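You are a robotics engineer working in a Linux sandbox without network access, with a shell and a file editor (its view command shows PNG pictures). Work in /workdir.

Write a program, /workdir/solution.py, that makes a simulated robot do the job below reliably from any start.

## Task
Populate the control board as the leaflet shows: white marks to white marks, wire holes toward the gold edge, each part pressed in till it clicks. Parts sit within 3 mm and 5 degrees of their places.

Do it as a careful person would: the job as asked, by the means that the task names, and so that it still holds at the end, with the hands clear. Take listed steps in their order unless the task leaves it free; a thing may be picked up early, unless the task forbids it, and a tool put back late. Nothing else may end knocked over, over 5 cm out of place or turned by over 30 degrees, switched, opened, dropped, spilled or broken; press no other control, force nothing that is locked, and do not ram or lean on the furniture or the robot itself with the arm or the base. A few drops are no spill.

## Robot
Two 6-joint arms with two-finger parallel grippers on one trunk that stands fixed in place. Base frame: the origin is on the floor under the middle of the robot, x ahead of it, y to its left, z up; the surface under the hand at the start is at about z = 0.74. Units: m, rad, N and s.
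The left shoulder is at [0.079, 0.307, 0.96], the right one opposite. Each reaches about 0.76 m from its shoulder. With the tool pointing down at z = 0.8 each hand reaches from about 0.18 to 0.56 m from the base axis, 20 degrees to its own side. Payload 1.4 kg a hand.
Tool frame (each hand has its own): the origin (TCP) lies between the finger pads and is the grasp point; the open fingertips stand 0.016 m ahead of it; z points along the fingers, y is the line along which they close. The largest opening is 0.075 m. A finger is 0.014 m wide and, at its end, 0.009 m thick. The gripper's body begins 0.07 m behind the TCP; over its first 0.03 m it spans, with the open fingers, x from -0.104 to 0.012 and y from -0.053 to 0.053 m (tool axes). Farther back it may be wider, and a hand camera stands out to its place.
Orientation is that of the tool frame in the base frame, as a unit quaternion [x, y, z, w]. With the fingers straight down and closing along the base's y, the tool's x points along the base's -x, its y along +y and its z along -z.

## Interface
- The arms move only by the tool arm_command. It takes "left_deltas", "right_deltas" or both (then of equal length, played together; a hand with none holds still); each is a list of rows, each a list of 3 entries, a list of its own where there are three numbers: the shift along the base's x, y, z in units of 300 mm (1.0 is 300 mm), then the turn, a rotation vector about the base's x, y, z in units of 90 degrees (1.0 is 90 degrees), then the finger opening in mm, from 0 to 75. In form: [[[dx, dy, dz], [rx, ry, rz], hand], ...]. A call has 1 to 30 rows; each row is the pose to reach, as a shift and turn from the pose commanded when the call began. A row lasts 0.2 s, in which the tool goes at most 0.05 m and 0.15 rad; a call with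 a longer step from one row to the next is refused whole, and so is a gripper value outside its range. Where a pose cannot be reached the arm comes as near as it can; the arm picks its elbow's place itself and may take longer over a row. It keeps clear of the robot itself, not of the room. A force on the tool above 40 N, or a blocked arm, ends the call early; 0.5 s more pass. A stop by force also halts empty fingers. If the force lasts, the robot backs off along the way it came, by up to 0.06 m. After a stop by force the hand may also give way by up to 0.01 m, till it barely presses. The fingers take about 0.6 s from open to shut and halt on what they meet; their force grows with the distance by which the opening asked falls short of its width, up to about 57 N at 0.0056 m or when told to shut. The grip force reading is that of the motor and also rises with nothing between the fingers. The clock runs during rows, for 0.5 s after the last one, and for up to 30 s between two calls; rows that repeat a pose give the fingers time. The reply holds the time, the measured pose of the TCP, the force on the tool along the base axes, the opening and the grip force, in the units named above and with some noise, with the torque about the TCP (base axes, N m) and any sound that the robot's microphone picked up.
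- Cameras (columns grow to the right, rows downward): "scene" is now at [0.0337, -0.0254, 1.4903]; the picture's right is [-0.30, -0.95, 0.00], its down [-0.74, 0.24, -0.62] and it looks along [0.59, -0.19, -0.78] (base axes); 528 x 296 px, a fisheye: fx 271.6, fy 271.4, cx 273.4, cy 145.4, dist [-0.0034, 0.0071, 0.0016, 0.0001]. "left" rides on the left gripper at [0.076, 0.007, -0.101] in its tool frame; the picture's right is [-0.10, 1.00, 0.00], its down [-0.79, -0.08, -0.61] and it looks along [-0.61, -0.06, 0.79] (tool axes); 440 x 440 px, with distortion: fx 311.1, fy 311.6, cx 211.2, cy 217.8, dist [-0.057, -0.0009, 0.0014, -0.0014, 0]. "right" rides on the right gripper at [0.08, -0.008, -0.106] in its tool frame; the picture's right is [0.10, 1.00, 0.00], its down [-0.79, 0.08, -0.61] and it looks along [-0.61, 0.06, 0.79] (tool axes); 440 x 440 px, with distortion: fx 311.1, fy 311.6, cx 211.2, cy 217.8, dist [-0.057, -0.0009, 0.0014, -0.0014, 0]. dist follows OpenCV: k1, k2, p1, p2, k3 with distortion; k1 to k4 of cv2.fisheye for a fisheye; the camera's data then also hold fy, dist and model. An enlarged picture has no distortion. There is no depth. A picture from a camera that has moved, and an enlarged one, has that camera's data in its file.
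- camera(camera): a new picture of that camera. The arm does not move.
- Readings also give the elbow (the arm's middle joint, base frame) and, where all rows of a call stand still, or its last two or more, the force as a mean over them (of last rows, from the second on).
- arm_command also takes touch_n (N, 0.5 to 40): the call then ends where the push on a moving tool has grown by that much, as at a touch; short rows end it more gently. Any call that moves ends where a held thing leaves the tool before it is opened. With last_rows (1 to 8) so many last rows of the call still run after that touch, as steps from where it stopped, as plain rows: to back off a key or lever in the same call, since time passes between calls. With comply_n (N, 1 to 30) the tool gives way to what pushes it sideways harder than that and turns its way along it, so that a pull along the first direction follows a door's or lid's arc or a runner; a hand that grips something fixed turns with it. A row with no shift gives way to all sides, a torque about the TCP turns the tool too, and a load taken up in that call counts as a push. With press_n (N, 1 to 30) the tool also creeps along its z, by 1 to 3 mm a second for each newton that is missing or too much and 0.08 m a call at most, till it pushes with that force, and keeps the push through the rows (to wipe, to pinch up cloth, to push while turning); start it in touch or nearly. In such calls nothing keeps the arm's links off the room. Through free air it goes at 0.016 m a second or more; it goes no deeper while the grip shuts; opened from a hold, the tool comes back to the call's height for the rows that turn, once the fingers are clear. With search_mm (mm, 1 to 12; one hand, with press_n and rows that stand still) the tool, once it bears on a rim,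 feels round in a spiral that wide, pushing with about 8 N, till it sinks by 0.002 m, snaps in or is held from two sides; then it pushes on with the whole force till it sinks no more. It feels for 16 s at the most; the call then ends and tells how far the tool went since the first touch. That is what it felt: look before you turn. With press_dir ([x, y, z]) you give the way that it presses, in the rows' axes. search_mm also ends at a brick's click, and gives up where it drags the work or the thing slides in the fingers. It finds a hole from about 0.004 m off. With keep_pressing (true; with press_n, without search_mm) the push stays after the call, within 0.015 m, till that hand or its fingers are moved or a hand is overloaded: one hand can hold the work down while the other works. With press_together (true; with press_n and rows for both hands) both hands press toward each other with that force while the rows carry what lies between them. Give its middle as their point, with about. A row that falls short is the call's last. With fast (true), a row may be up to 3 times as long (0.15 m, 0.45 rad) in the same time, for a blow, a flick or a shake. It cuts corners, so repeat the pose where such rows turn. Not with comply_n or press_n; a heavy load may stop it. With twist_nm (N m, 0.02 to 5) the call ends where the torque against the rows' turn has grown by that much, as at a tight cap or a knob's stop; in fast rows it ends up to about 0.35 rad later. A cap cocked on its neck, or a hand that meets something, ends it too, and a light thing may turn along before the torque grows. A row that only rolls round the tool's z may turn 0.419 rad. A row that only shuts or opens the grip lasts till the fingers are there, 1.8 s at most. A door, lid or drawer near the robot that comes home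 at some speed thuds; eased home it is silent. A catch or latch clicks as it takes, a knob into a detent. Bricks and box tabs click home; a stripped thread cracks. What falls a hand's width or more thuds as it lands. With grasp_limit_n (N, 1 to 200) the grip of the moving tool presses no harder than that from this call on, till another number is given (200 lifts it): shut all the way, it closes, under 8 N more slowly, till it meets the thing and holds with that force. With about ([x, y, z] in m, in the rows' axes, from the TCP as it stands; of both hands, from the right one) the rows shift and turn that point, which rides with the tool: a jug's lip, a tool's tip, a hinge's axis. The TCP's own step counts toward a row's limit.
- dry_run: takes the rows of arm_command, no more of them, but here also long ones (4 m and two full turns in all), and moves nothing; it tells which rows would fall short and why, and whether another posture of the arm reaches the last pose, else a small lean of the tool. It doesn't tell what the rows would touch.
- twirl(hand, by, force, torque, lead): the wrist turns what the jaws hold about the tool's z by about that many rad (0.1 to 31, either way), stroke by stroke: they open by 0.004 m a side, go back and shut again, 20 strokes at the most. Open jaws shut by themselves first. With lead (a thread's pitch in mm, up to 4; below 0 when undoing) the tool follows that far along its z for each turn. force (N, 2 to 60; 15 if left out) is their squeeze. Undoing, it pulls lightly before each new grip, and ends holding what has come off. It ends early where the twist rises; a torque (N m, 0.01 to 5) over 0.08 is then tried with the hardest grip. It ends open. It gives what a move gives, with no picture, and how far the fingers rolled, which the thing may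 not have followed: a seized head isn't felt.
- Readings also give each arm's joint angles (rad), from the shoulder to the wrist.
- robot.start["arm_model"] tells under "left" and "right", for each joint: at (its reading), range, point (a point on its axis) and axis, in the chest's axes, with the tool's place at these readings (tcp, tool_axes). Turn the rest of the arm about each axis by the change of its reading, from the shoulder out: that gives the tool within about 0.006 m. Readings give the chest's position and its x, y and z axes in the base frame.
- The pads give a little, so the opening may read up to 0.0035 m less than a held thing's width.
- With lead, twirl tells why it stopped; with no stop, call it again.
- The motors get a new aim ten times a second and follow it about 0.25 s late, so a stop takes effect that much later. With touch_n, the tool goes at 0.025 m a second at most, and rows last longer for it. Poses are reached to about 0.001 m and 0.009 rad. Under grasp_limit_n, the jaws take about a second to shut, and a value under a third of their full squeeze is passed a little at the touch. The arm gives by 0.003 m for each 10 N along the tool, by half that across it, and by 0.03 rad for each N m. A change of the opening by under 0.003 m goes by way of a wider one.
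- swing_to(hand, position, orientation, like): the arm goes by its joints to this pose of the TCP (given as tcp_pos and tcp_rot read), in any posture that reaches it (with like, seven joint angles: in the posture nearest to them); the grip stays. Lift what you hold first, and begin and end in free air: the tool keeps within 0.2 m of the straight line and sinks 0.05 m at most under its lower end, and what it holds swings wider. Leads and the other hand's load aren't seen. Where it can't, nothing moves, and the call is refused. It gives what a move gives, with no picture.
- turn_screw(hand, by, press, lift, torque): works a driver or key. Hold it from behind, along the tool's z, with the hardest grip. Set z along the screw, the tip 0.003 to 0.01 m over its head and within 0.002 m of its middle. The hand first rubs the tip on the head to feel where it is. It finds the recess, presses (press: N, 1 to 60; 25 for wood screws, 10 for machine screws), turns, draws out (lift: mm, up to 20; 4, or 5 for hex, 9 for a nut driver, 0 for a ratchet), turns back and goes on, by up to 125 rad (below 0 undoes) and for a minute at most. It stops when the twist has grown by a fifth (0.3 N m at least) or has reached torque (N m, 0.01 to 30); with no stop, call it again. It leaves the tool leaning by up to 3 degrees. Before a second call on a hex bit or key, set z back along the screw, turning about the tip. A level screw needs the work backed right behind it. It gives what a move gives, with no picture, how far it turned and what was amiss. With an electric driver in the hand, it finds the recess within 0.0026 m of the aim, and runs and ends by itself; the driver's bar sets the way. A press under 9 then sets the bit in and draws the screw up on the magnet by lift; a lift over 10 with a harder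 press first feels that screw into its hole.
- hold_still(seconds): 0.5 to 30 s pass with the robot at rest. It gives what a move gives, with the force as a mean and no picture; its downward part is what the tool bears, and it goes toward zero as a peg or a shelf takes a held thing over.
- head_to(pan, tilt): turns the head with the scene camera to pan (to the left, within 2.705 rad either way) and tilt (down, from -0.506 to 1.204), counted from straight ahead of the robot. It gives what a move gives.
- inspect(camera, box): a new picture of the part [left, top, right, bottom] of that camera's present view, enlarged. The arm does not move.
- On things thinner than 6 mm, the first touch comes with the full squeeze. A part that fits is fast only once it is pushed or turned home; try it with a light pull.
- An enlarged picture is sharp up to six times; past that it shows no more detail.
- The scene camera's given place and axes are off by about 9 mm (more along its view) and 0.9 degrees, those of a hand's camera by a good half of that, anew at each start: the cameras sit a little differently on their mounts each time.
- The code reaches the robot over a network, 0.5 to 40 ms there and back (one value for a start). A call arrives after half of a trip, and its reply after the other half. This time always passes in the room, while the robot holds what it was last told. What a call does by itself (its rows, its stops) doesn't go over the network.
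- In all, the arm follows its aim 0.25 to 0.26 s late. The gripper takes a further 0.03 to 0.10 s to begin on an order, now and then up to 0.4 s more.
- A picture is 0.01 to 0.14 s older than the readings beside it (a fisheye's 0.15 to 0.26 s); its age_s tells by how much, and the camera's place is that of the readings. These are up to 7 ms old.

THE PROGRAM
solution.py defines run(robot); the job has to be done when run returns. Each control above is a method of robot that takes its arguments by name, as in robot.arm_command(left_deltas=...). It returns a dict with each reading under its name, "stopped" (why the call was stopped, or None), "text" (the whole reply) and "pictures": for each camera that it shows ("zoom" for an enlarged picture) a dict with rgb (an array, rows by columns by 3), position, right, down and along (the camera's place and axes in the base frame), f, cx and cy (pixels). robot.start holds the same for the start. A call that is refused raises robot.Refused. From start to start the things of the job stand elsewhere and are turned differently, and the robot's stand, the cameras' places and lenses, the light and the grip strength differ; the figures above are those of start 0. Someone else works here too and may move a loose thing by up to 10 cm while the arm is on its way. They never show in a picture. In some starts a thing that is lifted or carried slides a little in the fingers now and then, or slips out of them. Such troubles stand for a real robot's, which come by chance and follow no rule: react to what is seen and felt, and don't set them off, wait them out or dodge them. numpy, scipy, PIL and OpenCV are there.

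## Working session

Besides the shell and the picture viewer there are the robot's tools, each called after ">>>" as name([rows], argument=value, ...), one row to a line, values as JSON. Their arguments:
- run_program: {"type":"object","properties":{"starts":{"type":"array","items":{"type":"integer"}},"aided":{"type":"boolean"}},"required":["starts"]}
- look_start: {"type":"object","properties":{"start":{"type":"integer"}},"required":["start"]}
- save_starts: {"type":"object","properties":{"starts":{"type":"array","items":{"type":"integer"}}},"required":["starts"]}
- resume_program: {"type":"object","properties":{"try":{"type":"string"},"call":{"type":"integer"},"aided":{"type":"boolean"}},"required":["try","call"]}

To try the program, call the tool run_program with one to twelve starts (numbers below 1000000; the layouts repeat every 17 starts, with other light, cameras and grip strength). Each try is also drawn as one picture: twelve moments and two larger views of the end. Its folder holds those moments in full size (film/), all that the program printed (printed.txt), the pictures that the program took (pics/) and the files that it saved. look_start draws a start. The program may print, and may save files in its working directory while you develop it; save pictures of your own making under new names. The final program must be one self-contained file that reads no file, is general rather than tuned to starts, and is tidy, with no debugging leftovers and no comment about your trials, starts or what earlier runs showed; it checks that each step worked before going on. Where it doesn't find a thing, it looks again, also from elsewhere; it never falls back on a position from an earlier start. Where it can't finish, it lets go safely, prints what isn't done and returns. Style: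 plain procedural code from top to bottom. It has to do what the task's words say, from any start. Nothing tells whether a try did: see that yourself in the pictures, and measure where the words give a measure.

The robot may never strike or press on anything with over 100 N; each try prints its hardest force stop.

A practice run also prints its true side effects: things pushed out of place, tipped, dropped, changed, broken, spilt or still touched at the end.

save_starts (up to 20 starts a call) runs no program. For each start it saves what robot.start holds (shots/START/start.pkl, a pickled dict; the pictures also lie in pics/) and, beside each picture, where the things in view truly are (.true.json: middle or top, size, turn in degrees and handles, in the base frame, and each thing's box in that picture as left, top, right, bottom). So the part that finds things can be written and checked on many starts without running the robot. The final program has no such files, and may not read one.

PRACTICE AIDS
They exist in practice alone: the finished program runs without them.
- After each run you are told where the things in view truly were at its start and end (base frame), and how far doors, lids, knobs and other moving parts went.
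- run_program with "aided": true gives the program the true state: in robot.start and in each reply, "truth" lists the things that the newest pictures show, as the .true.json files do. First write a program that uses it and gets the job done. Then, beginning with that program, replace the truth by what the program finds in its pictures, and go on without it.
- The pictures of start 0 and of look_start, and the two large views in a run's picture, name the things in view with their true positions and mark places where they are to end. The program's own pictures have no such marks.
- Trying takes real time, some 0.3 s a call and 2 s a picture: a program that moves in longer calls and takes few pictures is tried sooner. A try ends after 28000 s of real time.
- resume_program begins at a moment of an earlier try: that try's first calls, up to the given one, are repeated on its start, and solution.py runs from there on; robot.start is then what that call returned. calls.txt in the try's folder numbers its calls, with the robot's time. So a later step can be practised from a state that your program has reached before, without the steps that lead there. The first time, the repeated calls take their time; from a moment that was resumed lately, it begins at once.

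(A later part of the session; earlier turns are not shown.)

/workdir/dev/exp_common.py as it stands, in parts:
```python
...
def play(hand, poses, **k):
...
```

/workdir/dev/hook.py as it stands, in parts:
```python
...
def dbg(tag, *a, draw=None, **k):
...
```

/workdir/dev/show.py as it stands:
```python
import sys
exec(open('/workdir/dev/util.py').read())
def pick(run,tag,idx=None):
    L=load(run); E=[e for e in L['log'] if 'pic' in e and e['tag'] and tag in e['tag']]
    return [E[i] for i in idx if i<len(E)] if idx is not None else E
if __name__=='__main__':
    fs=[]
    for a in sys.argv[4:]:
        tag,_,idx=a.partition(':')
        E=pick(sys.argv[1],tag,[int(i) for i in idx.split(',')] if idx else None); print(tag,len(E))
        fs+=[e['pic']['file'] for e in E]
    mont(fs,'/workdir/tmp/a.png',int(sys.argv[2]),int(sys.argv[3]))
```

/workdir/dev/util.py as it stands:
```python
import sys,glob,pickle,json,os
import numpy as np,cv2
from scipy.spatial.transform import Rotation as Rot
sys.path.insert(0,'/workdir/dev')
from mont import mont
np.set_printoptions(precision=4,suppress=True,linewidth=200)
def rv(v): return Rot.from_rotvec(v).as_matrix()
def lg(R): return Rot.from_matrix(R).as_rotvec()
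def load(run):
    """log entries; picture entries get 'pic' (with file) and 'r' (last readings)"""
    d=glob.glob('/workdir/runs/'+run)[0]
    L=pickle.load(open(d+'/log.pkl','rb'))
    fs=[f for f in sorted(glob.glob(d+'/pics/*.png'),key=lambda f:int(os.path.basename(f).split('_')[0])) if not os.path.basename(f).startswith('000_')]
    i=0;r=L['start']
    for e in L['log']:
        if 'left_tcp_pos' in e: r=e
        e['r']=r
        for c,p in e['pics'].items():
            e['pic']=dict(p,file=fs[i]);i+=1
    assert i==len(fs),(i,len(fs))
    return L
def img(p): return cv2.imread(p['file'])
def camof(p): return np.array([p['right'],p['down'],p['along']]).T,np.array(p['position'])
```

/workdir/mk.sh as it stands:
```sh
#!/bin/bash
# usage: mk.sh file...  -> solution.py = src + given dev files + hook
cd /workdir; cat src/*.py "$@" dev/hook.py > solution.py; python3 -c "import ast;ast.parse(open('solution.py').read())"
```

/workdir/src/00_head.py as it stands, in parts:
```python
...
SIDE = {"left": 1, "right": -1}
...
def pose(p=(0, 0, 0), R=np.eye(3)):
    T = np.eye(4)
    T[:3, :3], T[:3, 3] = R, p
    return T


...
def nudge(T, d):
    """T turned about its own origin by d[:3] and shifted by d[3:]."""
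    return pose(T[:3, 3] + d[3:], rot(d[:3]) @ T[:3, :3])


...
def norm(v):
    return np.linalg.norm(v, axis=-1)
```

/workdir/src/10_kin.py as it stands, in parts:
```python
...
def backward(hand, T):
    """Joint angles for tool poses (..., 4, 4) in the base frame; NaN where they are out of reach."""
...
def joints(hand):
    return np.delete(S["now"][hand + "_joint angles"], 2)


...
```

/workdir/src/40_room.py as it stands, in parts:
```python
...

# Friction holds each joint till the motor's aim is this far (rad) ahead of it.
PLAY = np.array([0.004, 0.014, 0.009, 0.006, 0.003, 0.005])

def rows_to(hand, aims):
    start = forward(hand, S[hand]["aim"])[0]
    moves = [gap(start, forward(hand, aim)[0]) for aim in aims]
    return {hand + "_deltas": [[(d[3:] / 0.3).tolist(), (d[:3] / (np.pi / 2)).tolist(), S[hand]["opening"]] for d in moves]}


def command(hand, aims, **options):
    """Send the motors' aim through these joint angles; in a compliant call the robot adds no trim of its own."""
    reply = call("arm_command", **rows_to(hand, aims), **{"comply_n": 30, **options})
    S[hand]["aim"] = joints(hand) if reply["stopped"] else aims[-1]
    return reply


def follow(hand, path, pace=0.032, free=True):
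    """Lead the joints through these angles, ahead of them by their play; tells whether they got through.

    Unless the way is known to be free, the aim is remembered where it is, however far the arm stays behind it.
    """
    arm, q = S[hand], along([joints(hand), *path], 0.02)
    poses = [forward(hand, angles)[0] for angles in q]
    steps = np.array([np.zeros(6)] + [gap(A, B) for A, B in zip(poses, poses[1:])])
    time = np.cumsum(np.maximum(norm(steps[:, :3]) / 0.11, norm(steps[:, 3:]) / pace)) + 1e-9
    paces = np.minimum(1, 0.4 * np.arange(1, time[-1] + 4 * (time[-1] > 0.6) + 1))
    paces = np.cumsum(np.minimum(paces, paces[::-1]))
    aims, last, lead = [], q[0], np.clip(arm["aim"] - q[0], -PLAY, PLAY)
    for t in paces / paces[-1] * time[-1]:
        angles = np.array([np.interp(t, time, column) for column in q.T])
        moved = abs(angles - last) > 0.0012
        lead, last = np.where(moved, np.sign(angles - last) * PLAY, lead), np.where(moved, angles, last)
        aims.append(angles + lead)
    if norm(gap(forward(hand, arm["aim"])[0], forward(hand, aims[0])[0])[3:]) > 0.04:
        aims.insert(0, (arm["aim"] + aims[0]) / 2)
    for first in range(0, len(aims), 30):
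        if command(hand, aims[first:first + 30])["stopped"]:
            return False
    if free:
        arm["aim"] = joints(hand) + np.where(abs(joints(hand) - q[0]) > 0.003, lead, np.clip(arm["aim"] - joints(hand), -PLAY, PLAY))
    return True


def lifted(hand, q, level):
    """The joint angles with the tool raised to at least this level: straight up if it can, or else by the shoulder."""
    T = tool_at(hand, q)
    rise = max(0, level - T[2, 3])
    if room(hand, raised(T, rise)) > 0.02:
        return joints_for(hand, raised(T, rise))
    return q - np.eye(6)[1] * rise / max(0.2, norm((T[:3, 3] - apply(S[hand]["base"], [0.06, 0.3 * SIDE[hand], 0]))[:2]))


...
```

>>> run_program(starts=[23,1,6,11])

```text
start 23: the program ran to its end; ended at 161 s after 107 calls; force stops 0; side effects: none; picture: runs/017_start23/film.png
truly, at the start (base frame, m): long chip middle [0.429, 0.459, 0.745], turned -145.0 degrees; short chip middle [0.261, 0.429, 0.745], turned -34.0 degrees; round blue capacitor middle [0.38, -0.11, 0.767], turned -144.0 degrees; round blue capacitor middle [0.38, -0.16, 0.767], turned -144.0 degrees; round blue capacitor middle [0.38, -0.21, 0.767], turned -144.0 degrees; black plug-in relay middle [0.244, 0.322, 0.755], turned -75.0 degrees; orange plug-in relay middle [0.537, 0.508, 0.755], turned 77.0 degrees; orange plug-in relay middle [0.639, 0.35, 0.755], turned -122.0 degrees; black plug-in relay middle [0.545, 0.228, 0.755], turned 7.0 degrees; red plug-in fuse middle [0.223, -0.067, 0.743], turned -164.0 degrees; yellow plug-in fuse middle [0.205, 0.006, 0.743], turned 100.0 degrees; purple plug-in fuse middle [0.247, -0.202, 0.743], turned -61.0 degrees; green terminal plug middle [0.536, -0.001, 0.751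], turned -86.0 degrees; grey terminal plug middle [0.218, -0.245, 0.751], turned -81.0 degrees; white spacer middle [0.392, -0.065, 0.754], turned -77.0 degrees; white spacer middle [0.421, -0.25, 0.754], turned 81.0 degrees
truly, at the end (base frame, m): long chip middle [0.429, 0.459, 0.745], turned -145.0 degrees; short chip middle [0.261, 0.429, 0.745], turned -34.0 degrees; round blue capacitor middle [0.38, -0.11, 0.767], turned -144.0 degrees; round blue capacitor middle [0.38, -0.16, 0.767], turned -144.0 degrees; round blue capacitor middle [0.38, -0.21, 0.767], turned -144.0 degrees; black plug-in relay middle [0.244, 0.322, 0.755], turned -75.0 degrees; orange plug-in relay middle [0.537, 0.508, 0.755], turned 77.0 degrees; orange plug-in relay middle [0.639, 0.35, 0.755], turned -122.0 degrees; black plug-in relay middle [0.545, 0.228, 0.755], turned 7.0 degrees; red plug-in fuse middle [0.223, -0.067, 0.743], turned -164.0 degrees; yellow plug-in fuse middle [0.205, 0.006, 0.743], turned 100.0 degrees; purple plug-in fuse middle [0.247, -0.202, 0.743], turned -61.0 degrees; green terminal plug middle [0.536, -0.001, 0.751], turned -86.0 degrees; grey terminal plug middle [0.218, -0.245, 0.751], turned -81.0 degrees; white spacer middle [0.392, -0.065, 0.754], turned -77.0 degrees; display module middle [0.478, 0.359, 0.745], turned -102.0 degrees

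start 1: the program ran to its end; ended at 152 s after 105 calls; force stops 0; side effects: none; picture: runs/017_start1/film.png
truly, at the start (base frame, m): long chip middle [0.53, 0.379, 0.745], turned -142.0 degrees; short chip middle [0.45, 0.243, 0.745], turned -149.0 degrees; round blue capacitor middle [0.48, -0.16, 0.767], turned -144.0 degrees; round blue capacitor middle [0.48, -0.21, 0.767], turned -144.0 degrees; round blue capacitor middle [0.48, -0.26, 0.767], turned -144.0 degrees; black plug-in relay middle [0.409, 0.305, 0.755], turned 15.0 degrees; orange plug-in relay middle [0.462, 0.311, 0.755], turned -162.0 degrees; orange plug-in relay middle [0.507, 0.222, 0.755], turned 20.0 degrees; black plug-in relay middle [0.552, 0.435, 0.755], turned -13.0 degrees; yellow plug-in fuse middle [0.319, 0.055, 0.743], turned 3.0 degrees; purple plug-in fuse middle [0.348, -0.392, 0.743], turned -151.0 degrees; green terminal plug middle [0.624, -0.228, 0.751], turned -125.0 degrees; grey terminal plug middle [0.604, -0.143, 0.751], turned 178.0 degrees; white spacer middle [0.481, 0.374, 0.754], turned -159.0 degrees; white spacer middle [0.602, 0.024, 0.754], turned -32.0 degrees; display module middle [0.603, 0.232, 0.745], turned 7.0 degrees
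truly, at the end (base frame, m): long chip middle [0.53, 0.379, 0.745], turned -142.0 degrees; short chip middle [0.45, 0.243, 0.745], turned -149.0 degrees; round blue capacitor middle [0.48, -0.16, 0.767], turned -144.0 degrees; round blue capacitor middle [0.48, -0.21, 0.767], turned -144.0 degrees; round blue capacitor middle [0.48, -0.26, 0.767], turned -144.0 degrees; black plug-in relay middle [0.409, 0.305, 0.755], turned 15.0 degrees; orange plug-in relay middle [0.462, 0.311, 0.755], turned -162.0 degrees; orange plug-in relay middle [0.507, 0.222, 0.755], turned 20.0 degrees; black plug-in relay middle [0.552, 0.435, 0.755], turned -13.0 degrees; yellow plug-in fuse middle [0.319, 0.055, 0.743], turned 3.0 degrees; green terminal plug middle [0.624, -0.228, 0.751], turned -125.0 degrees; white spacer middle [0.481, 0.374, 0.754], turned -159.0 degrees; white spacer middle [0.602, 0.024, 0.754], turned -32.0 degrees; display module middle [0.603, 0.232, 0.745], turned 7.0 degrees

start 6: the program ran to its end; ended at 161 s after 106 calls; force stops 0; side effects: none; picture: runs/017_start6/film.png
truly, at the start (base frame, m): long chip middle [0.429, 0.459, 0.745], turned -145.0 degrees; short chip middle [0.261, 0.429, 0.745], turned -34.0 degrees; round blue capacitor middle [0.38, -0.11, 0.767], turned -144.0 degrees; round blue capacitor middle [0.38, -0.16, 0.767], turned -144.0 degrees; round blue capacitor middle [0.38, -0.21, 0.767], turned -144.0 degrees; black plug-in relay middle [0.244, 0.322, 0.755], turned -75.0 degrees; orange plug-in relay middle [0.537, 0.508, 0.755], turned 77.0 degrees; black plug-in relay middle [0.545, 0.228, 0.755], turned 7.0 degrees; red plug-in fuse middle [0.223, -0.067, 0.743], turned -164.0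 degrees; yellow plug-in fuse middle [0.205, 0.006, 0.743], turned 100.0 degrees; purple plug-in fuse middle [0.247, -0.202, 0.743], turned -61.0 degrees; green terminal plug middle [0.536, -0.001, 0.751], turned -86.0 degrees; grey terminal plug middle [0.218, -0.245, 0.751], turned -81.0 degrees; white spacer middle [0.392, -0.065, 0.754], turned -77.0 degrees; white spacer middle [0.421, -0.25, 0.754], turned 81.0 degrees; display module middle [0.478, 0.359, 0.745], turned -102.0 degrees
truly, at the end (base frame, m): long chip middle [0.429, 0.459, 0.745], turned -145.0 degrees; short chip middle [0.261, 0.429, 0.745], turned -34.0 degrees; round blue capacitor middle [0.38, -0.11, 0.767], turned -144.0 degrees; round blue capacitor middle [0.38, -0.16, 0.767], turned -144.0 degrees; round blue capacitor middle [0.38, -0.21, 0.767], turned -144.0 degrees; black plug-in relay middle [0.244, 0.322, 0.755], turned -75.0 degrees; orange plug-in relay middle [0.537, 0.508, 0.755], turned 77.0 degrees; orange plug-in relay middle [0.639, 0.35, 0.755], turned -122.0 degrees; black plug-in relay middle [0.545, 0.228, 0.755], turned 7.0 degrees; red plug-in fuse middle [0.223, -0.067, 0.743], turned -164.0 degrees; yellow plug-in fuse middle [0.205, 0.006, 0.743], turned 100.0 degrees; green terminal plug middle [0.536, -0.001, 0.751], turned -86.0 degrees; grey terminal plug middle [0.218, -0.245, 0.751], turned -81.0 degrees; white spacer middle [0.392, -0.065, 0.754], turned -77.0 degrees; display module middle [0.478, 0.359, 0.745], turned -102.0 degrees

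start 11: the program ran to its end; ended at 155 s after 105 calls; force stops 0; side effects: none; picture: runs/017_start11/film.png
truly, at the start (base frame, m): long chip middle [0.268, 0.201, 0.745], turned 104.0 degrees; short chip middle [0.28, 0.27, 0.745], turned -79.0 degrees; round blue capacitor middle [0.38, -0.21, 0.767], turned -144.0 degrees; round blue capacitor middle [0.38, -0.26, 0.767], turned -144.0 degrees; round blue capacitor middle [0.38, -0.31, 0.767], turned -144.0 degrees; black plug-in relay middle [0.344, 0.378, 0.755], turned -21.0 degrees; orange plug-in relay middle [0.317, 0.432, 0.755], turned -5.0 degrees; orange plug-in relay middle [0.574, 0.266, 0.755], turned -5.0 degrees; black plug-in relay middle [0.338, 0.3, 0.755], turned 179.0 degrees; red plug-in fuse middle [0.437, -0.364, 0.743], turned -27.0 degrees; yellow plug-in fuse middle [0.484, -0.01, 0.743], turned -8.0 degrees; purple plug-in fuse middle [0.537, -0.075, 0.743], turned 175.0 degrees; green terminal plug middle [0.228, -0.171, 0.751], turned -165.0 degrees; grey terminal plug middle [0.53, -0.241, 0.751], turned -9.0 degrees; white spacer middle [0.547, 0.076, 0.754], turned -113.0 degrees; white spacer middle [0.383, 0.216, 0.754], turned -28.0 degrees
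truly, at the end (base frame, m): long chip middle [0.268, 0.201, 0.745], turned 104.0 degrees; short chip middle [0.28, 0.27, 0.745], turned -79.0 degrees; round blue capacitor middle [0.38, -0.21, 0.767], turned -144.0 degrees; round blue capacitor middle [0.38, -0.26, 0.767], turned -144.0 degrees; round blue capacitor middle [0.38, -0.31, 0.767], turned -144.0 degrees; black plug-in relay middle [0.344, 0.378, 0.755], turned -21.0 degrees; orange plug-in relay middle [0.317, 0.432, 0.755], turned -5.0 degrees; orange plug-in relay middle [0.574, 0.266, 0.755], turned -5.0 degrees; black plug-in relay middle [0.338, 0.3, 0.755], turned 179.0 degrees; yellow plug-in fuse middle [0.484, -0.01, 0.743], turned -8.0 degrees; purple plug-in fuse middle [0.537, -0.075, 0.743], turned 175.0 degrees; green terminal plug middle [0.228, -0.171, 0.751], turned -165.0 degrees; grey terminal plug middle [0.53, -0.241, 0.751], turned -9.0 degrees; white spacer middle [0.547, 0.076, 0.754], turned -113.0 degrees; white spacer middle [0.383, 0.216, 0.754], turned -28.0 degrees; display module middle [0.512, 0.279, 0.745], turned 91.0 degrees
```

```bash
cd /workdir && cat runs/017_*/printed.txt; cat runs/017_start23/dbg.txt | head -50; python3 - <<'E'
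import glob,re,numpy as np
for f in sorted(glob.glob('/workdir/runs/017_*/dbg.txt')):
    R=[[float(x) for x in re.search(r'off=\[(.*?)\]',l).group(1).split()] for l in open(f)]
    R=np.array(R).reshape(-1,10,3)
    print(f,'\n xy rms',np.round(np.sqrt((R[...,:2]**2).sum(-1).mean(0)),1),'\n z rms ',np.round(np.sqrt((R[...,2]**2).mean(0)),1))
E
```

```text
3 travel left off=[-1.2 -3.1 -1.3] rot=[-19.  18. -16.] dq=[  1.  15.  -7.   8. -22. -13.] t=13.90
4   settle left off=[ 1.2 -0.1  2.5] rot=[  2. -13.  11.] dq=[  1. -13.   0.  -0.   4.  12.] t=14.60
5   settle left off=[-1.7  0.9 -2.5] rot=[ 5. 12.  4.] dq=[-1. 11.  2. -0.  3.  3.] t=15.30
6   settle left off=[ 4.  -1.1  3.8] rot=[ -5. -23.  -1.] dq=[  1. -15.  -5.  -4.  -3.   1.] t=16.20
7   shift  left off=[-2.6  1.3 -4.2] rot=[ 6. 20. -3.] dq=[-1. 19.  3. -1.  3. -4.] t=16.90
8   shift  left off=[ 2.8 -1.4  2.5] rot=[ -6. -16.   3.] dq=[  1. -10.  -3.  -4.  -4.   5.] t=17.60
9   shift  left off=[-4.6  0.8 -2.8] rot=[ 6. 21. -0.] dq=[ 1. 10.  6.  6.  3.  1.] t=18.40
10   down   left off=[-0.4 -0.  -0.9] rot=[-2.  4. -4.] dq=[-1.  5. -0. -0. -3. -4.] t=20.10
11   up5    left off=[ 4.1 -0.3  4.1] rot=[  1. -22.   2.] dq=[  1. -15.  -6.  -1.   3.   3.] t=20.90
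12   up30   left off=[-0.9 -0.8 -0.1] rot=[-3. -1. -7.] dq=[ 2. -4.  4. -1. -4. -4.] t=22.60
13 travel left off=[-2.1 -0.6 -2.8] rot=[-11.  11.  -1.] dq=[-3. 14.  1.  2.  2. -3.] t=27.30
14   settle left off=[0.1 0.1 0.5] rot=[ 9. -4.  2.] dq=[  1. -10.   7.  -7.   2.   4.] t=28.10
15   settle left off=[1.7 0.7 0.1] rot=[-9. -1. -5.] dq=[  1.  13. -14.   9.  -5.  -6.] t=28.80
16   settle left off=[ 0.7 -0.2  0. ] rot=[ 1. -2.  3.] dq=[ 1. -1.  1. -2. -2.  4.] t=29.50
17   shift  left off=[-2.2 -1.4 -0.5] rot=[-3.  5.  3.] dq=[-2. -3.  9. -1.  1.  1.] t=30.20
18   shift  left off=[ 1.5  1.4 -0.3] rot=[ 4. -1. -2.] dq=[ 2.  4. -7. -1.  2.  1.] t=30.90
19   shift  left off=[0.3 1.9 0.5] rot=[ 6. -3.  5.] dq=[-4. -3. -2. -2.  1.  1.] t=31.70
20   down   left off=[-1.4 -2.7 -0.6] rot=[-9.  4.  4.] dq=[-0.  1.  8.  0. -5.  3.] t=33.40
21   up5    left off=[2.1 1.3 1.9] rot=[10. -7. -7.] dq=[ 5. -7. -6.  1.  2. -2.] t=34.10
22   up30   left off=[0.8 0.8 0.3] rot=[ 3. -5.  6.] dq=[-2. -3.  1. -4. -3.  3.] t=35.80
23 travel left off=[-2.1 -1.9 -3. ] rot=[10.  1.  1.] dq=[ 11.   0.  14. -14.  10.  12.] t=42.20
24   settle left off=[-4.9  0.2 -2.7] rot=[ 5. 18.  3.] dq=[2. 3. 9. 5. 4. 5.] t=42.90
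25   settle left off=[2.9 1.7 2.4] rot=[ -3. -15.  -0.] dq=[-7. -7. -2. -6. -3. -7.] t=43.60
26   settle left off=[-4.4  0.2 -3.1] rot=[ 1. 20. -3.] dq=[ 0.  7.  5.  8. -1. -3.] t=44.40
27   shift  left off=[ 3.7 -0.8  1.9] rot=[  2. -14.   2.] dq=[ 3. -1. -7. -6.  3.  5.] t=45.10
28   shift  left off=[-3.1  0.3 -2.6] rot=[-3. 13. -3.] dq=[-2.  5.  5.  4. -4. -5.] t=45.80
29   shift  left off=[ 2.9 -0.5  3.6] rot=[  2. -15.   5.] dq=[ 2. -8. -5. -3.  3.  7.] t=46.50
30   down   left off=[-2.1  0.7 -3. ] rot=[-3. 13.  4.] dq=[-4.  9.  1.  3. -4. -0.] t=48.30
31   up5    left off=[ 2.2 -0.5  3.1] rot=[  1. -10.  -9.] dq=[ 2. -6. -5.  2.  1. -7.] t=49.00
32   up30   left off=[-0.3  1.2 -0.2] rot=[ 4. -5.  7.] dq=[-2. -4.  7. -8.  4.  5.] t=50.70
33 travel left off=[-1.8 -1.6 -3.5] rot=[ 0. 14.  2.] dq=[ 4. 11. -7. 15. -1.  7.] t=54.30
34   settle left off=[-0.5  0.4 -2.4] rot=[2. 4. 2.] dq=[-0.  6. -0. -0.  2.  2.] t=55.00
35   settle left off=[1.6 0.1 3.1] rot=[  1. -10.  -4.] dq=[-0. -8.  3. -7.  2. -5.] t=55.70
36   settle left off=[-0.6  0.1  1. ] rot=[-1.  1.  2.] dq=[-0. -3. -0.  5. -1.  2.] t=56.40
37   shift  left off=[0.4 1.  0.2] rot=[2. 0. 2.] dq=[-2.  3. -5.  3.  2.  0.] t=57.10
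38   shift  left off=[-0.4 -1.3 -0.6] rot=[-2.  5. -6.] dq=[ 2. -0.  1.  2. -3. -4.] t=57.90
39   shift  left off=[2.1 0.8 2.4] rot=[ -1. -15.  10.] dq=[-2. -0. -8. -2.  2.  9.] t=58.60
40   down   left off=[-2.8 -0.6 -4.6] rot=[ 3. 19. -9.] dq=[ 2.  6.  9.  0. -0. -9.] t=60.30
41   up5    left off=[1.4 1.1 1.4] rot=[-1. -7.  6.] dq=[-3.  0. -7.  1. -0.  3.] t=61.90
42   up30   left off=[ 0.6 -1.1  0.3] rot=[-0. -1. -4.] dq=[ 2. -1.  0. -2. -0. -2.] t=63.60
44 travel left off=[-2.3  1.5 -1.6] rot=[-2. 12.  5.] dq=[-8.  6.  1.  4. -1. -3.] t=70.90
45   settle left off=[ 3.  -0.9  4.6] rot=[  2. -26.   0.] dq=[  4. -23.   1.  -5.  -1.   4.] t=71.70
46   settle left off=[-0.5  0.1 -2.3] rot=[-3. 18. -1.] dq=[-1. 19. -9.  7. -1. -2.] t=72.40
47   settle left off=[-0.5 -0.5  0.9] rot=[-0. -7.  1.] dq=[  1. -11.   6.  -3.  -1.   2.] t=73.10
48   shift  left off=[-2.2 -0.1 -2.4] rot=[-3. 13. -4.] dq=[-1.  9.  2.  2. -2. -4.] t=73.80
49   shift  left off=[4.1 0.5 3.2] rot=[  4. -18.   4.] dq=[ 1. -8. -7. -3.  2.  5.] t=74.70
50   shift  left off=[-4.  -1.  -4.1] rot=[-4. 19. -6.] dq=[ 1. 12.  7.  1. -3. -4.] t=75.40
51   down   left off=[-0.8  0.1 -0.7] rot=[ 5.  4. -2.] dq=[3. 2. 1. 1. 5. 1.] t=77.10
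52   up5    left off=[3.4 1.2 4.1] rot=[  3. -20.   4.] dq=[ -3. -15.  -4.  -1.   0.   1.] t=77.80
53   up30   left off=[ 0.5 -1.5  1.3] rot=[-3. -4.  0.] dq=[ 4. -4. -1.  3. -3.  5.] t=79.60
/workdir/runs/017_start1/dbg.txt 
 xy rms [2.  1.9 2.4 1.6 1.5 2.5 1.9 1.5 1.8 1.4] 
 z rms  [2.7 1.7 2.  1.5 1.7 2.3 1.4 1.  2.3 1.5]
/workdir/runs/017_start11/dbg.txt 
 xy rms [1.1 1.8 1.8 2.3 2.3 1.6 1.5 2.  1.9 1.7] 
 z rms  [2.1 2.1 2.6 1.7 2.  2.5 2.3 1.4 2.4 1.9]
/workdir/runs/017_start23/dbg.txt 
 xy rms [2.3 2.2 1.7 2.3 2.2 2.4 3.1 2.  2.4 1.5] 
 z rms  [2.1 2.6 2.4 2.1 2.  1.9 2.8 2.1 2.5 1.3]
/workdir/runs/017_start6/dbg.txt 
 xy rms [1.9 1.1 1.5 1.3 1.7 2.  2.2 2.  2.2 1.5] 
 z rms  [2.  1.1 1.  1.  1.6 1.7 1.6 1.6 2.1 1.3]
```

```bash
cd /workdir && cat > dev/ctl4.py <<'E'
exec(open('/workdir/dev/vis.py').read())
def rp(e,h): return pose(e[h+'_tcp_pos'],Rotation.from_quat(e[h+'_tcp_rot']).as_matrix())
for f in sorted(glob.glob('/workdir/runs/'+sys.argv[1]+'/log.pkl')):
  D=pickle.load(open(f,'rb')); L=D['log']; print(f)
  for h in SIDE:
    aim=rp(D['start'],h); qp=np.delete(D['start'][h+'_joint angles'],2); groups=[]
    for e in L:
        rows=e['args'].get(h+'_deltas',[]) if e['name']=='arm_command' else []
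        if not rows: continue
        r=rows[-1]; aim=nudge(aim,np.r_[np.array(r[1])*np.pi/2,np.array(r[0])*0.3])
        q=np.delete(e[h+'_joint angles'],2)
        if abs(q-qp).max()>0.3: groups.append([])
        else: groups[-1].append((backward(h,aim)-q,q-qp,q,len(rows)))
        qp=q
    for g in groups:
        if len(g)<5: continue
        O=np.array([x[0] for x in g])*1e3; M=np.array([x[1] for x in g])*1e3; q=g[0][2]
        s=''
        for j in range(6):
            p,m=O[M[:,j]>3,j],O[M[:,j]<-3,j]
            s+=' | %4.1f±%3.1f b%3.0f'%((p.mean()-m.mean())/2,np.r_[p-p.mean(),m-m.mean()].std(),(p.mean()+m.mean())/2) if len(p) and len(m) else ' |     -         '
        print(h[0],'q',np.round(q[1:4],1),s)
E
python3 dev/ctl4.py '017_*'
```

```text
/workdir/runs/017_start1/log.pkl
l q [0.4 1.8 0.7]  |  2.4±0.8 b  3 | 12.8±1.5 b -3 |  7.4±2.1 b  3 |  3.5±1.3 b -1 |     -          |     -         
l q [0.8 1.1 1.2]  |  3.8±0.9 b -0 | 13.3±3.4 b -5 |  3.9±5.2 b  4 |  1.3±4.0 b -2 |  2.0±1.1 b  1 |  4.4±1.9 b  1
l q [0.2 2.2 0.9]  |  2.7±0.3 b  1 |  8.1±3.3 b -3 |  9.0±2.3 b  4 |  3.3±3.1 b -3 |  1.5±1.4 b  1 |  3.3±1.3 b  1
l q [0.9 1.  1.1]  |  2.9±0.6 b  2 | 13.9±3.4 b -4 |  5.1±3.4 b  3 |  2.9±2.6 b -2 |  1.8±1.8 b  1 |  3.6±1.8 b  2
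l q [0.5 1.7 0.6]  |  3.0±0.7 b -0 | 14.1±2.4 b -5 |  5.7±3.0 b  3 |  2.4±2.5 b -2 |  2.1±0.8 b -1 |  4.1±2.0 b -0
r q [0.4 1.8 0.8]  |  3.6±1.5 b -1 | 13.2±1.6 b  1 |  5.8±3.1 b -7 |  4.0±2.4 b -1 |  2.5±1.1 b -0 |  4.3±0.5 b -2
r q [0.1 2.2 0.7]  |  2.5±2.2 b  2 |  9.1±3.0 b  3 |  6.5±2.5 b -9 |  3.4±3.4 b  5 |  1.7±0.9 b -0 |  3.8±1.7 b -0
r q [0.4 1.8 1. ]  |  2.6±1.0 b  4 |  9.7±3.4 b -0 |  4.1±4.0 b -6 |  1.8±3.6 b  4 |     -          |  3.5±1.2 b  2
r q [0.6 1.9 0.9]  |  3.1±1.2 b  3 | 12.4±2.3 b -3 |  4.7±2.9 b -2 |  4.1±3.3 b -4 |     -          |  4.1±1.9 b  5
r q [0.8 1.2 1.1]  |  3.4±1.6 b  4 | 14.2±2.1 b -2 |  7.0±2.4 b -4 |  3.7±2.4 b -0 |  2.0±0.5 b  3 |  3.8±1.4 b  3
/workdir/runs/017_start11/log.pkl
l q [0.2 2.1 0.7]  |  2.7±0.2 b  0 | 10.9±2.3 b -2 |  6.7±2.2 b -4 |  2.9±1.9 b  2 |  1.5±1.7 b -0 |  3.8±1.5 b  1
l q [0.4 1.9 0.9]  |  2.9±0.9 b  1 | 11.8±4.0 b -2 |  6.4±3.1 b -5 |  2.9±4.1 b  2 |  2.6±0.0 b  2 |  3.1±1.6 b  1
l q [0.3 2.  1. ]  |  3.1±1.5 b  0 |  9.9±3.6 b -1 |  5.8±3.8 b -5 |  4.1±1.8 b  4 |     -          |  3.1±2.3 b  0
l q [0.8 1.2 1.1]  |  2.7±0.0 b -2 | 15.0±4.1 b  1 |  6.4±6.6 b -6 |  2.2±6.5 b  1 |  1.4±1.1 b -2 |  2.5±0.0 b -0
l q [0.7 1.3 1. ]  |  2.5±0.8 b -1 | 13.5±2.5 b -1 |  7.5±3.3 b -6 |  4.4±3.0 b  2 |  1.3±0.9 b  2 |  2.8±1.0 b -0
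r q [0.8 1.1 1.2]  |  2.9±1.6 b  2 | 14.2±3.4 b -6 |  6.8±3.6 b  3 |  2.5±4.8 b -1 |  1.5±0.4 b  4 |  5.7±2.5 b  4
r q [-0.1  2.4  0.6]  |  2.3±1.7 b  0 |  8.0±2.9 b -5 |  6.5±2.3 b  3 |  3.4±2.1 b -0 |     -          |  3.1±1.4 b -1
r q [0.1 2.2 0.6]  |  2.5±0.7 b  3 | 12.0±1.4 b -5 |  7.4±2.0 b  2 |  3.2±2.0 b -4 |     -          |  2.9±2.6 b  2
r q [0.7 1.3 0.9]  |  3.2±0.9 b -1 | 13.8±2.9 b -8 |  7.3±3.3 b  8 |  2.9±3.4 b -4 |  4.4±2.4 b  4 |  3.1±1.7 b -0
r q [0.5 1.7 0.8]  |  0.5±2.0 b  4 | 12.1±1.4 b -4 |  5.6±2.6 b  2 |  3.4±2.7 b -5 |  2.7±1.3 b  1 |  3.3±1.5 b  0
/workdir/runs/017_start23/log.pkl
l q [-0.   2.3  0.8]  |     -          |  6.9±2.3 b -2 |  7.0±1.1 b -2 |  4.4±2.3 b  3 |  1.8±1.3 b  2 |  4.4±2.0 b  5
l q [0.4 2.  1.1]  |  3.1±1.7 b  2 | 10.8±3.9 b -3 |  6.8±4.0 b -0 |  5.2±2.5 b  3 |  2.1±0.7 b -1 |  3.1±1.2 b  4
l q [0.3 2.  0.8]  |  3.7±2.2 b  2 | 10.3±1.9 b -4 |  7.3±2.1 b -0 |  4.6±2.8 b -0 |  2.2±1.8 b -1 |  4.9±3.5 b  2
l q [0.8 1.4 0.8]  |  2.9±0.4 b -0 | 15.1±3.1 b -4 |  6.2±1.9 b  3 |  5.5±2.4 b -0 |  2.4±0.9 b -0 |  3.4±2.6 b  2
l q [0.  2.3 0.7]  |  2.9±1.2 b  3 |  6.4±2.9 b -2 |  7.0±2.4 b  1 |  4.6±1.7 b -0 |  2.5±2.2 b  0 |  4.0±1.9 b  2
r q [0.6 1.6 1. ]  |  2.2±0.8 b -1 | 15.6±0.2 b  0 |  3.1±2.4 b -4 |  2.0±3.4 b -1 |     -          |  5.0±1.5 b -1
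r q [0.6 1.6 0.8]  |  3.7±0.3 b -0 | 13.3±3.6 b  3 |  6.8±4.2 b-12 |  6.2±4.0 b  5 |  2.0±0.0 b  3 |  4.3±1.1 b  1
r q [0.6 1.6 0.9]  |  3.8±1.0 b -3 | 13.8±3.3 b  1 |  6.0±2.6 b -6 |  2.6±2.3 b  3 |     -          |  4.1±1.9 b -3
r q [0.7 1.3 1.1]  |  3.5±1.6 b -0 | 13.5±0.3 b  1 |  7.0±1.6 b -7 |  3.4±1.4 b  2 |  1.6±1.6 b  0 |  3.2±1.0 b -1
r q [-0.2  2.5  0.8]  |  1.6±2.3 b  0 |  6.2±2.2 b  3 |  7.0±2.6 b -4 |  3.9±4.0 b -1 |  0.6±1.6 b  0 |  2.0±3.9 b -1
/workdir/runs/017_start6/log.pkl
l q [0.7 1.4 1.1]  |  3.1±1.4 b  3 | 13.2±1.8 b -3 |  7.8±2.0 b  1 |  5.3±1.8 b  1 |     -          |  4.0±1.7 b -1
l q [0.5 1.6 0.6]  |     -          | 13.1±1.8 b -2 |  7.1±3.5 b  2 |  4.1±3.9 b  2 |     -          |  4.3±1.1 b -2
l q [0.5 1.8 0.8]  |  2.8±0.6 b  2 | 12.0±2.0 b -3 |  7.0±4.3 b  2 |  6.0±4.5 b -2 |  2.9±1.5 b  2 |  2.8±2.3 b  2
l q [0.5 1.7 1.1]  |  2.6±0.8 b  2 | 11.4±2.8 b -9 |  4.2±3.4 b  7 |  2.3±3.1 b -4 |     -          |  4.2±2.7 b -1
l q [0.5 2.  1.1]  |  2.2±1.7 b  3 |  9.9±3.0 b -1 |  6.2±3.4 b  0 |  5.4±2.5 b  2 |  3.6±0.7 b -1 |  3.6±1.2 b  3
r q [0.6 1.5 1. ]  |     -          | 12.1±1.8 b -0 |  5.4±4.6 b  2 |  2.8±5.1 b -6 |     -          |  4.7±2.2 b  0
r q [0.2 2.1 0.7]  |  2.7±1.6 b  2 | 10.0±1.6 b  1 |  7.4±2.3 b  3 |  4.8±3.4 b -7 |  2.1±1.9 b  2 |  3.2±1.7 b  1
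r q [0.6 1.5 0.9]  |  2.8±1.1 b  1 | 14.3±1.9 b  1 |  6.3±3.4 b -1 |  3.1±2.7 b -3 |  1.8±0.0 b  3 |  3.6±2.3 b  1
r q [0.3 1.9 0.5]  |  2.6±1.0 b  1 | 13.5±1.8 b -0 |  7.0±3.2 b  2 |  5.2±4.8 b -7 |  2.8±1.0 b -2 |  3.7±2.3 b  1
r q [0.4 1.8 1. ]  |  2.6±1.1 b  2 | 13.5±2.6 b -2 |  6.4±2.6 b  5 |  4.8±2.7 b -8 |  2.3±0.0 b  1 |  4.4±2.1 b  0
```

```bash
cd /workdir && python3 - <<'E'
s=open('src/40_room.py').read()
a=s.index('# Friction holds each joint'); b=s.index('def rows_to(')
s=s[:a]+'''def play(q):
    """How far (rad) each motor's aim must be ahead of its joint to overcome the friction."""
    return np.array([2.7, 7.3 + 9 * np.sin(q[1]), 6.5, 3.7, 1.9, 3.6]) / 1000


'''+s[b:]
a=s.index('    paces = np.minimum(1, 0.4 *'); b=s.index('def lifted(')
s=s[:a]+'''    paces = np.minimum(1, 0.4 * np.arange(1, time[-1] + 3))
    paces = np.cumsum(np.minimum(np.roll(paces, -1 * (time[-1] < 1)), 0.4 * np.arange(len(paces), 0, -1) - 0.25))
    way = np.clip((arm["aim"] - q[0]) / play(q[0]), -1, 1)
    aims, last, lead = [], q[0], arm["aim"] - q[0]
    for row, t in enumerate(paces / paces[-1] * time[-1]):
        angles = np.array([np.interp(t, time, column) for column in q.T])
        moved = abs(angles - last) > 0.0011
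        way, last = np.where(moved, np.sign(angles - last), way), np.where(moved, angles, last)
        lead = lead + (way * play(angles) - lead) * (0.7 if row + 1 < len(paces) else 1)
        aims.append(angles + lead)
    for first in range(0, len(aims), 30):
        if command(hand, aims[first:first + 30])["stopped"]:
            return False
    if free:
        now = joints(hand)
        arm["aim"] = now + np.where(abs(now - q[0]) > 0.003, lead, np.clip(arm["aim"] - now, -play(now), play(now)))
    return True


'''+s[b:]
open('src/40_room.py','w').write(s)
E
python3 - <<'E'
import numpy as np
for T in (0.01,0.3,0.9,1.1,2.5,6):
    paces = np.minimum(1, 0.4 * np.arange(1, T + 3))
    paces = np.cumsum(np.minimum(np.roll(paces, -1 * (T < 1)), 0.4 * np.arange(len(paces), 0, -1) - 0.25))
    print(T,np.round(np.diff(paces/paces[-1]*T,prepend=0),2))
E
```

```text
0.01 [0.01 0.   0.  ]
0.3 [0.16 0.11 0.03]
0.9 [0.48 0.33 0.09]
1.1 [0.23 0.46 0.32 0.09]
2.5 [0.35 0.7  0.83 0.48 0.13]
6 [0.41 0.82 1.03 1.03 1.03 0.97 0.56 0.15]
```

```bash
cd /workdir && python3 - <<'E'
s=open('src/40_room.py').read()
a=s.index('    paces = np.minimum(1, 0.4 *'); b=s.index('    way = np.clip(')
s=s[:a]+'''    rows = np.arange(1, time[-1] + 3.5)
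    paces = np.cumsum(np.minimum(1, 0.4 * np.minimum(rows, rows[::-1] - 0.6)))
'''+s[b:]
s=s.replace("norm(steps[:, :3]) / 0.11,","norm(steps[:, :3]) / 0.105,")
open('src/40_room.py','w').write(s)
E
sed -i 's/np.arange(1, time\[-1\] + 3.5)/np.arange(1, time[-1] + 3.2)/' src/40_room.py; ./mk.sh dev/exp7.py
cat > dev/ctl5.py <<'E'
import glob,re,numpy as np,sys
for f in sorted(glob.glob('/workdir/runs/'+sys.argv[1]+'/dbg.txt')):
    R=[[float(x) for x in re.search(r'off=\[(.*?)\]',l).group(1).split()] for l in open(f)]
    R=np.array(R).reshape(-1,10,3)
    print(f,'\n xy rms',np.round(np.sqrt((R[...,:2]**2).sum(-1).mean(0)),1),'\n z rms ',np.round(np.sqrt((R[...,2]**2).mean(0)),1))
E
```

```text
(no output)
```

>>> run_program(starts=[23,1])

```text
start 23: the program ran to its end; ended at 177 s after 106 calls; force stops 0; side effects: none; picture: runs/018_start23/film.png
truly, at the start (base frame, m): long chip middle [0.429, 0.459, 0.745], turned -145.0 degrees; short chip middle [0.261, 0.429, 0.745], turned -34.0 degrees; round blue capacitor middle [0.38, -0.11, 0.767], turned -144.0 degrees; round blue capacitor middle [0.38, -0.16, 0.767], turned -144.0 degrees; round blue capacitor middle [0.38, -0.21, 0.767], turned -144.0 degrees; black plug-in relay middle [0.244, 0.322, 0.755], turned -75.0 degrees; orange plug-in relay middle [0.537, 0.508, 0.755], turned 77.0 degrees; orange plug-in relay middle [0.639, 0.35, 0.755], turned -122.0 degrees; black plug-in relay middle [0.545, 0.228, 0.755], turned 7.0 degrees; red plug-in fuse middle [0.223, -0.067, 0.743], turned -164.0 degrees; yellow plug-in fuse middle [0.205, 0.006, 0.743], turned 100.0 degrees; purple plug-in fuse middle [0.247, -0.202, 0.743], turned -61.0 degrees; green terminal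 plug middle [0.536, -0.001, 0.751], turned -86.0 degrees; grey terminal plug middle [0.218, -0.245, 0.751], turned -81.0 degrees; white spacer middle [0.392, -0.065, 0.754], turned -77.0 degrees; white spacer middle [0.421, -0.25, 0.754], turned 81.0 degrees
truly, at the end (base frame, m): long chip middle [0.429, 0.459, 0.745], turned -145.0 degrees; short chip middle [0.261, 0.429, 0.745], turned -34.0 degrees; round blue capacitor middle [0.38, -0.11, 0.767], turned -144.0 degrees; round blue capacitor middle [0.38, -0.16, 0.767], turned -144.0 degrees; round blue capacitor middle [0.38, -0.21, 0.767], turned -144.0 degrees; black plug-in relay middle [0.244, 0.322, 0.755], turned -75.0 degrees; orange plug-in relay middle [0.537, 0.508, 0.755], turned 77.0 degrees; orange plug-in relay middle [0.639, 0.35, 0.755], turned -122.0 degrees; black plug-in relay middle [0.545, 0.228, 0.755], turned 7.0 degrees; red plug-in fuse middle [0.223, -0.067, 0.743], turned -164.0 degrees; yellow plug-in fuse middle [0.205, 0.006, 0.743], turned 100.0 degrees; purple plug-in fuse middle [0.247, -0.202, 0.743], turned -61.0 degrees; green terminal plug middle [0.536, -0.001, 0.751], turned -86.0 degrees; grey terminal plug middle [0.218, -0.245, 0.751], turned -81.0 degrees; white spacer middle [0.392, -0.065, 0.754], turned -77.0 degrees; display module middle [0.478, 0.359, 0.745], turned -102.0 degrees

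start 1: the program ran to its end; ended at 169 s after 105 calls; force stops 0; side effects: none; picture: runs/018_start1/film.png
truly, at the start (base frame, m): long chip middle [0.53, 0.379, 0.745], turned -142.0 degrees; short chip middle [0.45, 0.243, 0.745], turned -149.0 degrees; round blue capacitor middle [0.48, -0.16, 0.767], turned -144.0 degrees; round blue capacitor middle [0.48, -0.21, 0.767], turned -144.0 degrees; round blue capacitor middle [0.48, -0.26, 0.767], turned -144.0 degrees; black plug-in relay middle [0.409, 0.305, 0.755], turned 15.0 degrees; orange plug-in relay middle [0.462, 0.311, 0.755], turned -162.0 degrees; orange plug-in relay middle [0.507, 0.222, 0.755], turned 20.0 degrees; black plug-in relay middle [0.552, 0.435, 0.755], turned -13.0 degrees; yellow plug-in fuse middle [0.319, 0.055, 0.743], turned 3.0 degrees; purple plug-in fuse middle [0.348, -0.392, 0.743], turned -151.0 degrees; green terminal plug middle [0.624, -0.228, 0.751], turned -125.0 degrees; grey terminal plug middle [0.604, -0.143, 0.751], turned 178.0 degrees; white spacer middle [0.481, 0.374, 0.754], turned -159.0 degrees; white spacer middle [0.602, 0.024, 0.754], turned -32.0 degrees; display module middle [0.603, 0.232, 0.745], turned 7.0 degrees
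truly, at the end (base frame, m): long chip middle [0.53, 0.379, 0.745], turned -142.0 degrees; short chip middle [0.45, 0.243, 0.745], turned -149.0 degrees; round blue capacitor middle [0.48, -0.16, 0.767], turned -144.0 degrees; round blue capacitor middle [0.48, -0.21, 0.767], turned -144.0 degrees; round blue capacitor middle [0.48, -0.26, 0.767], turned -144.0 degrees; black plug-in relay middle [0.409, 0.305, 0.755], turned 15.0 degrees; orange plug-in relay middle [0.462, 0.311, 0.755], turned -162.0 degrees; orange plug-in relay middle [0.507, 0.222, 0.755], turned 20.0 degrees; black plug-in relay middle [0.552, 0.435, 0.755], turned -13.0 degrees; yellow plug-in fuse middle [0.319, 0.055, 0.743], turned 3.0 degrees; green terminal plug middle [0.624, -0.228, 0.751], turned -125.0 degrees; white spacer middle [0.481, 0.374, 0.754], turned -159.0 degrees; white spacer middle [0.602, 0.024, 0.754], turned -32.0 degrees; display module middle [0.603, 0.232, 0.745], turned 7.0 degrees
```

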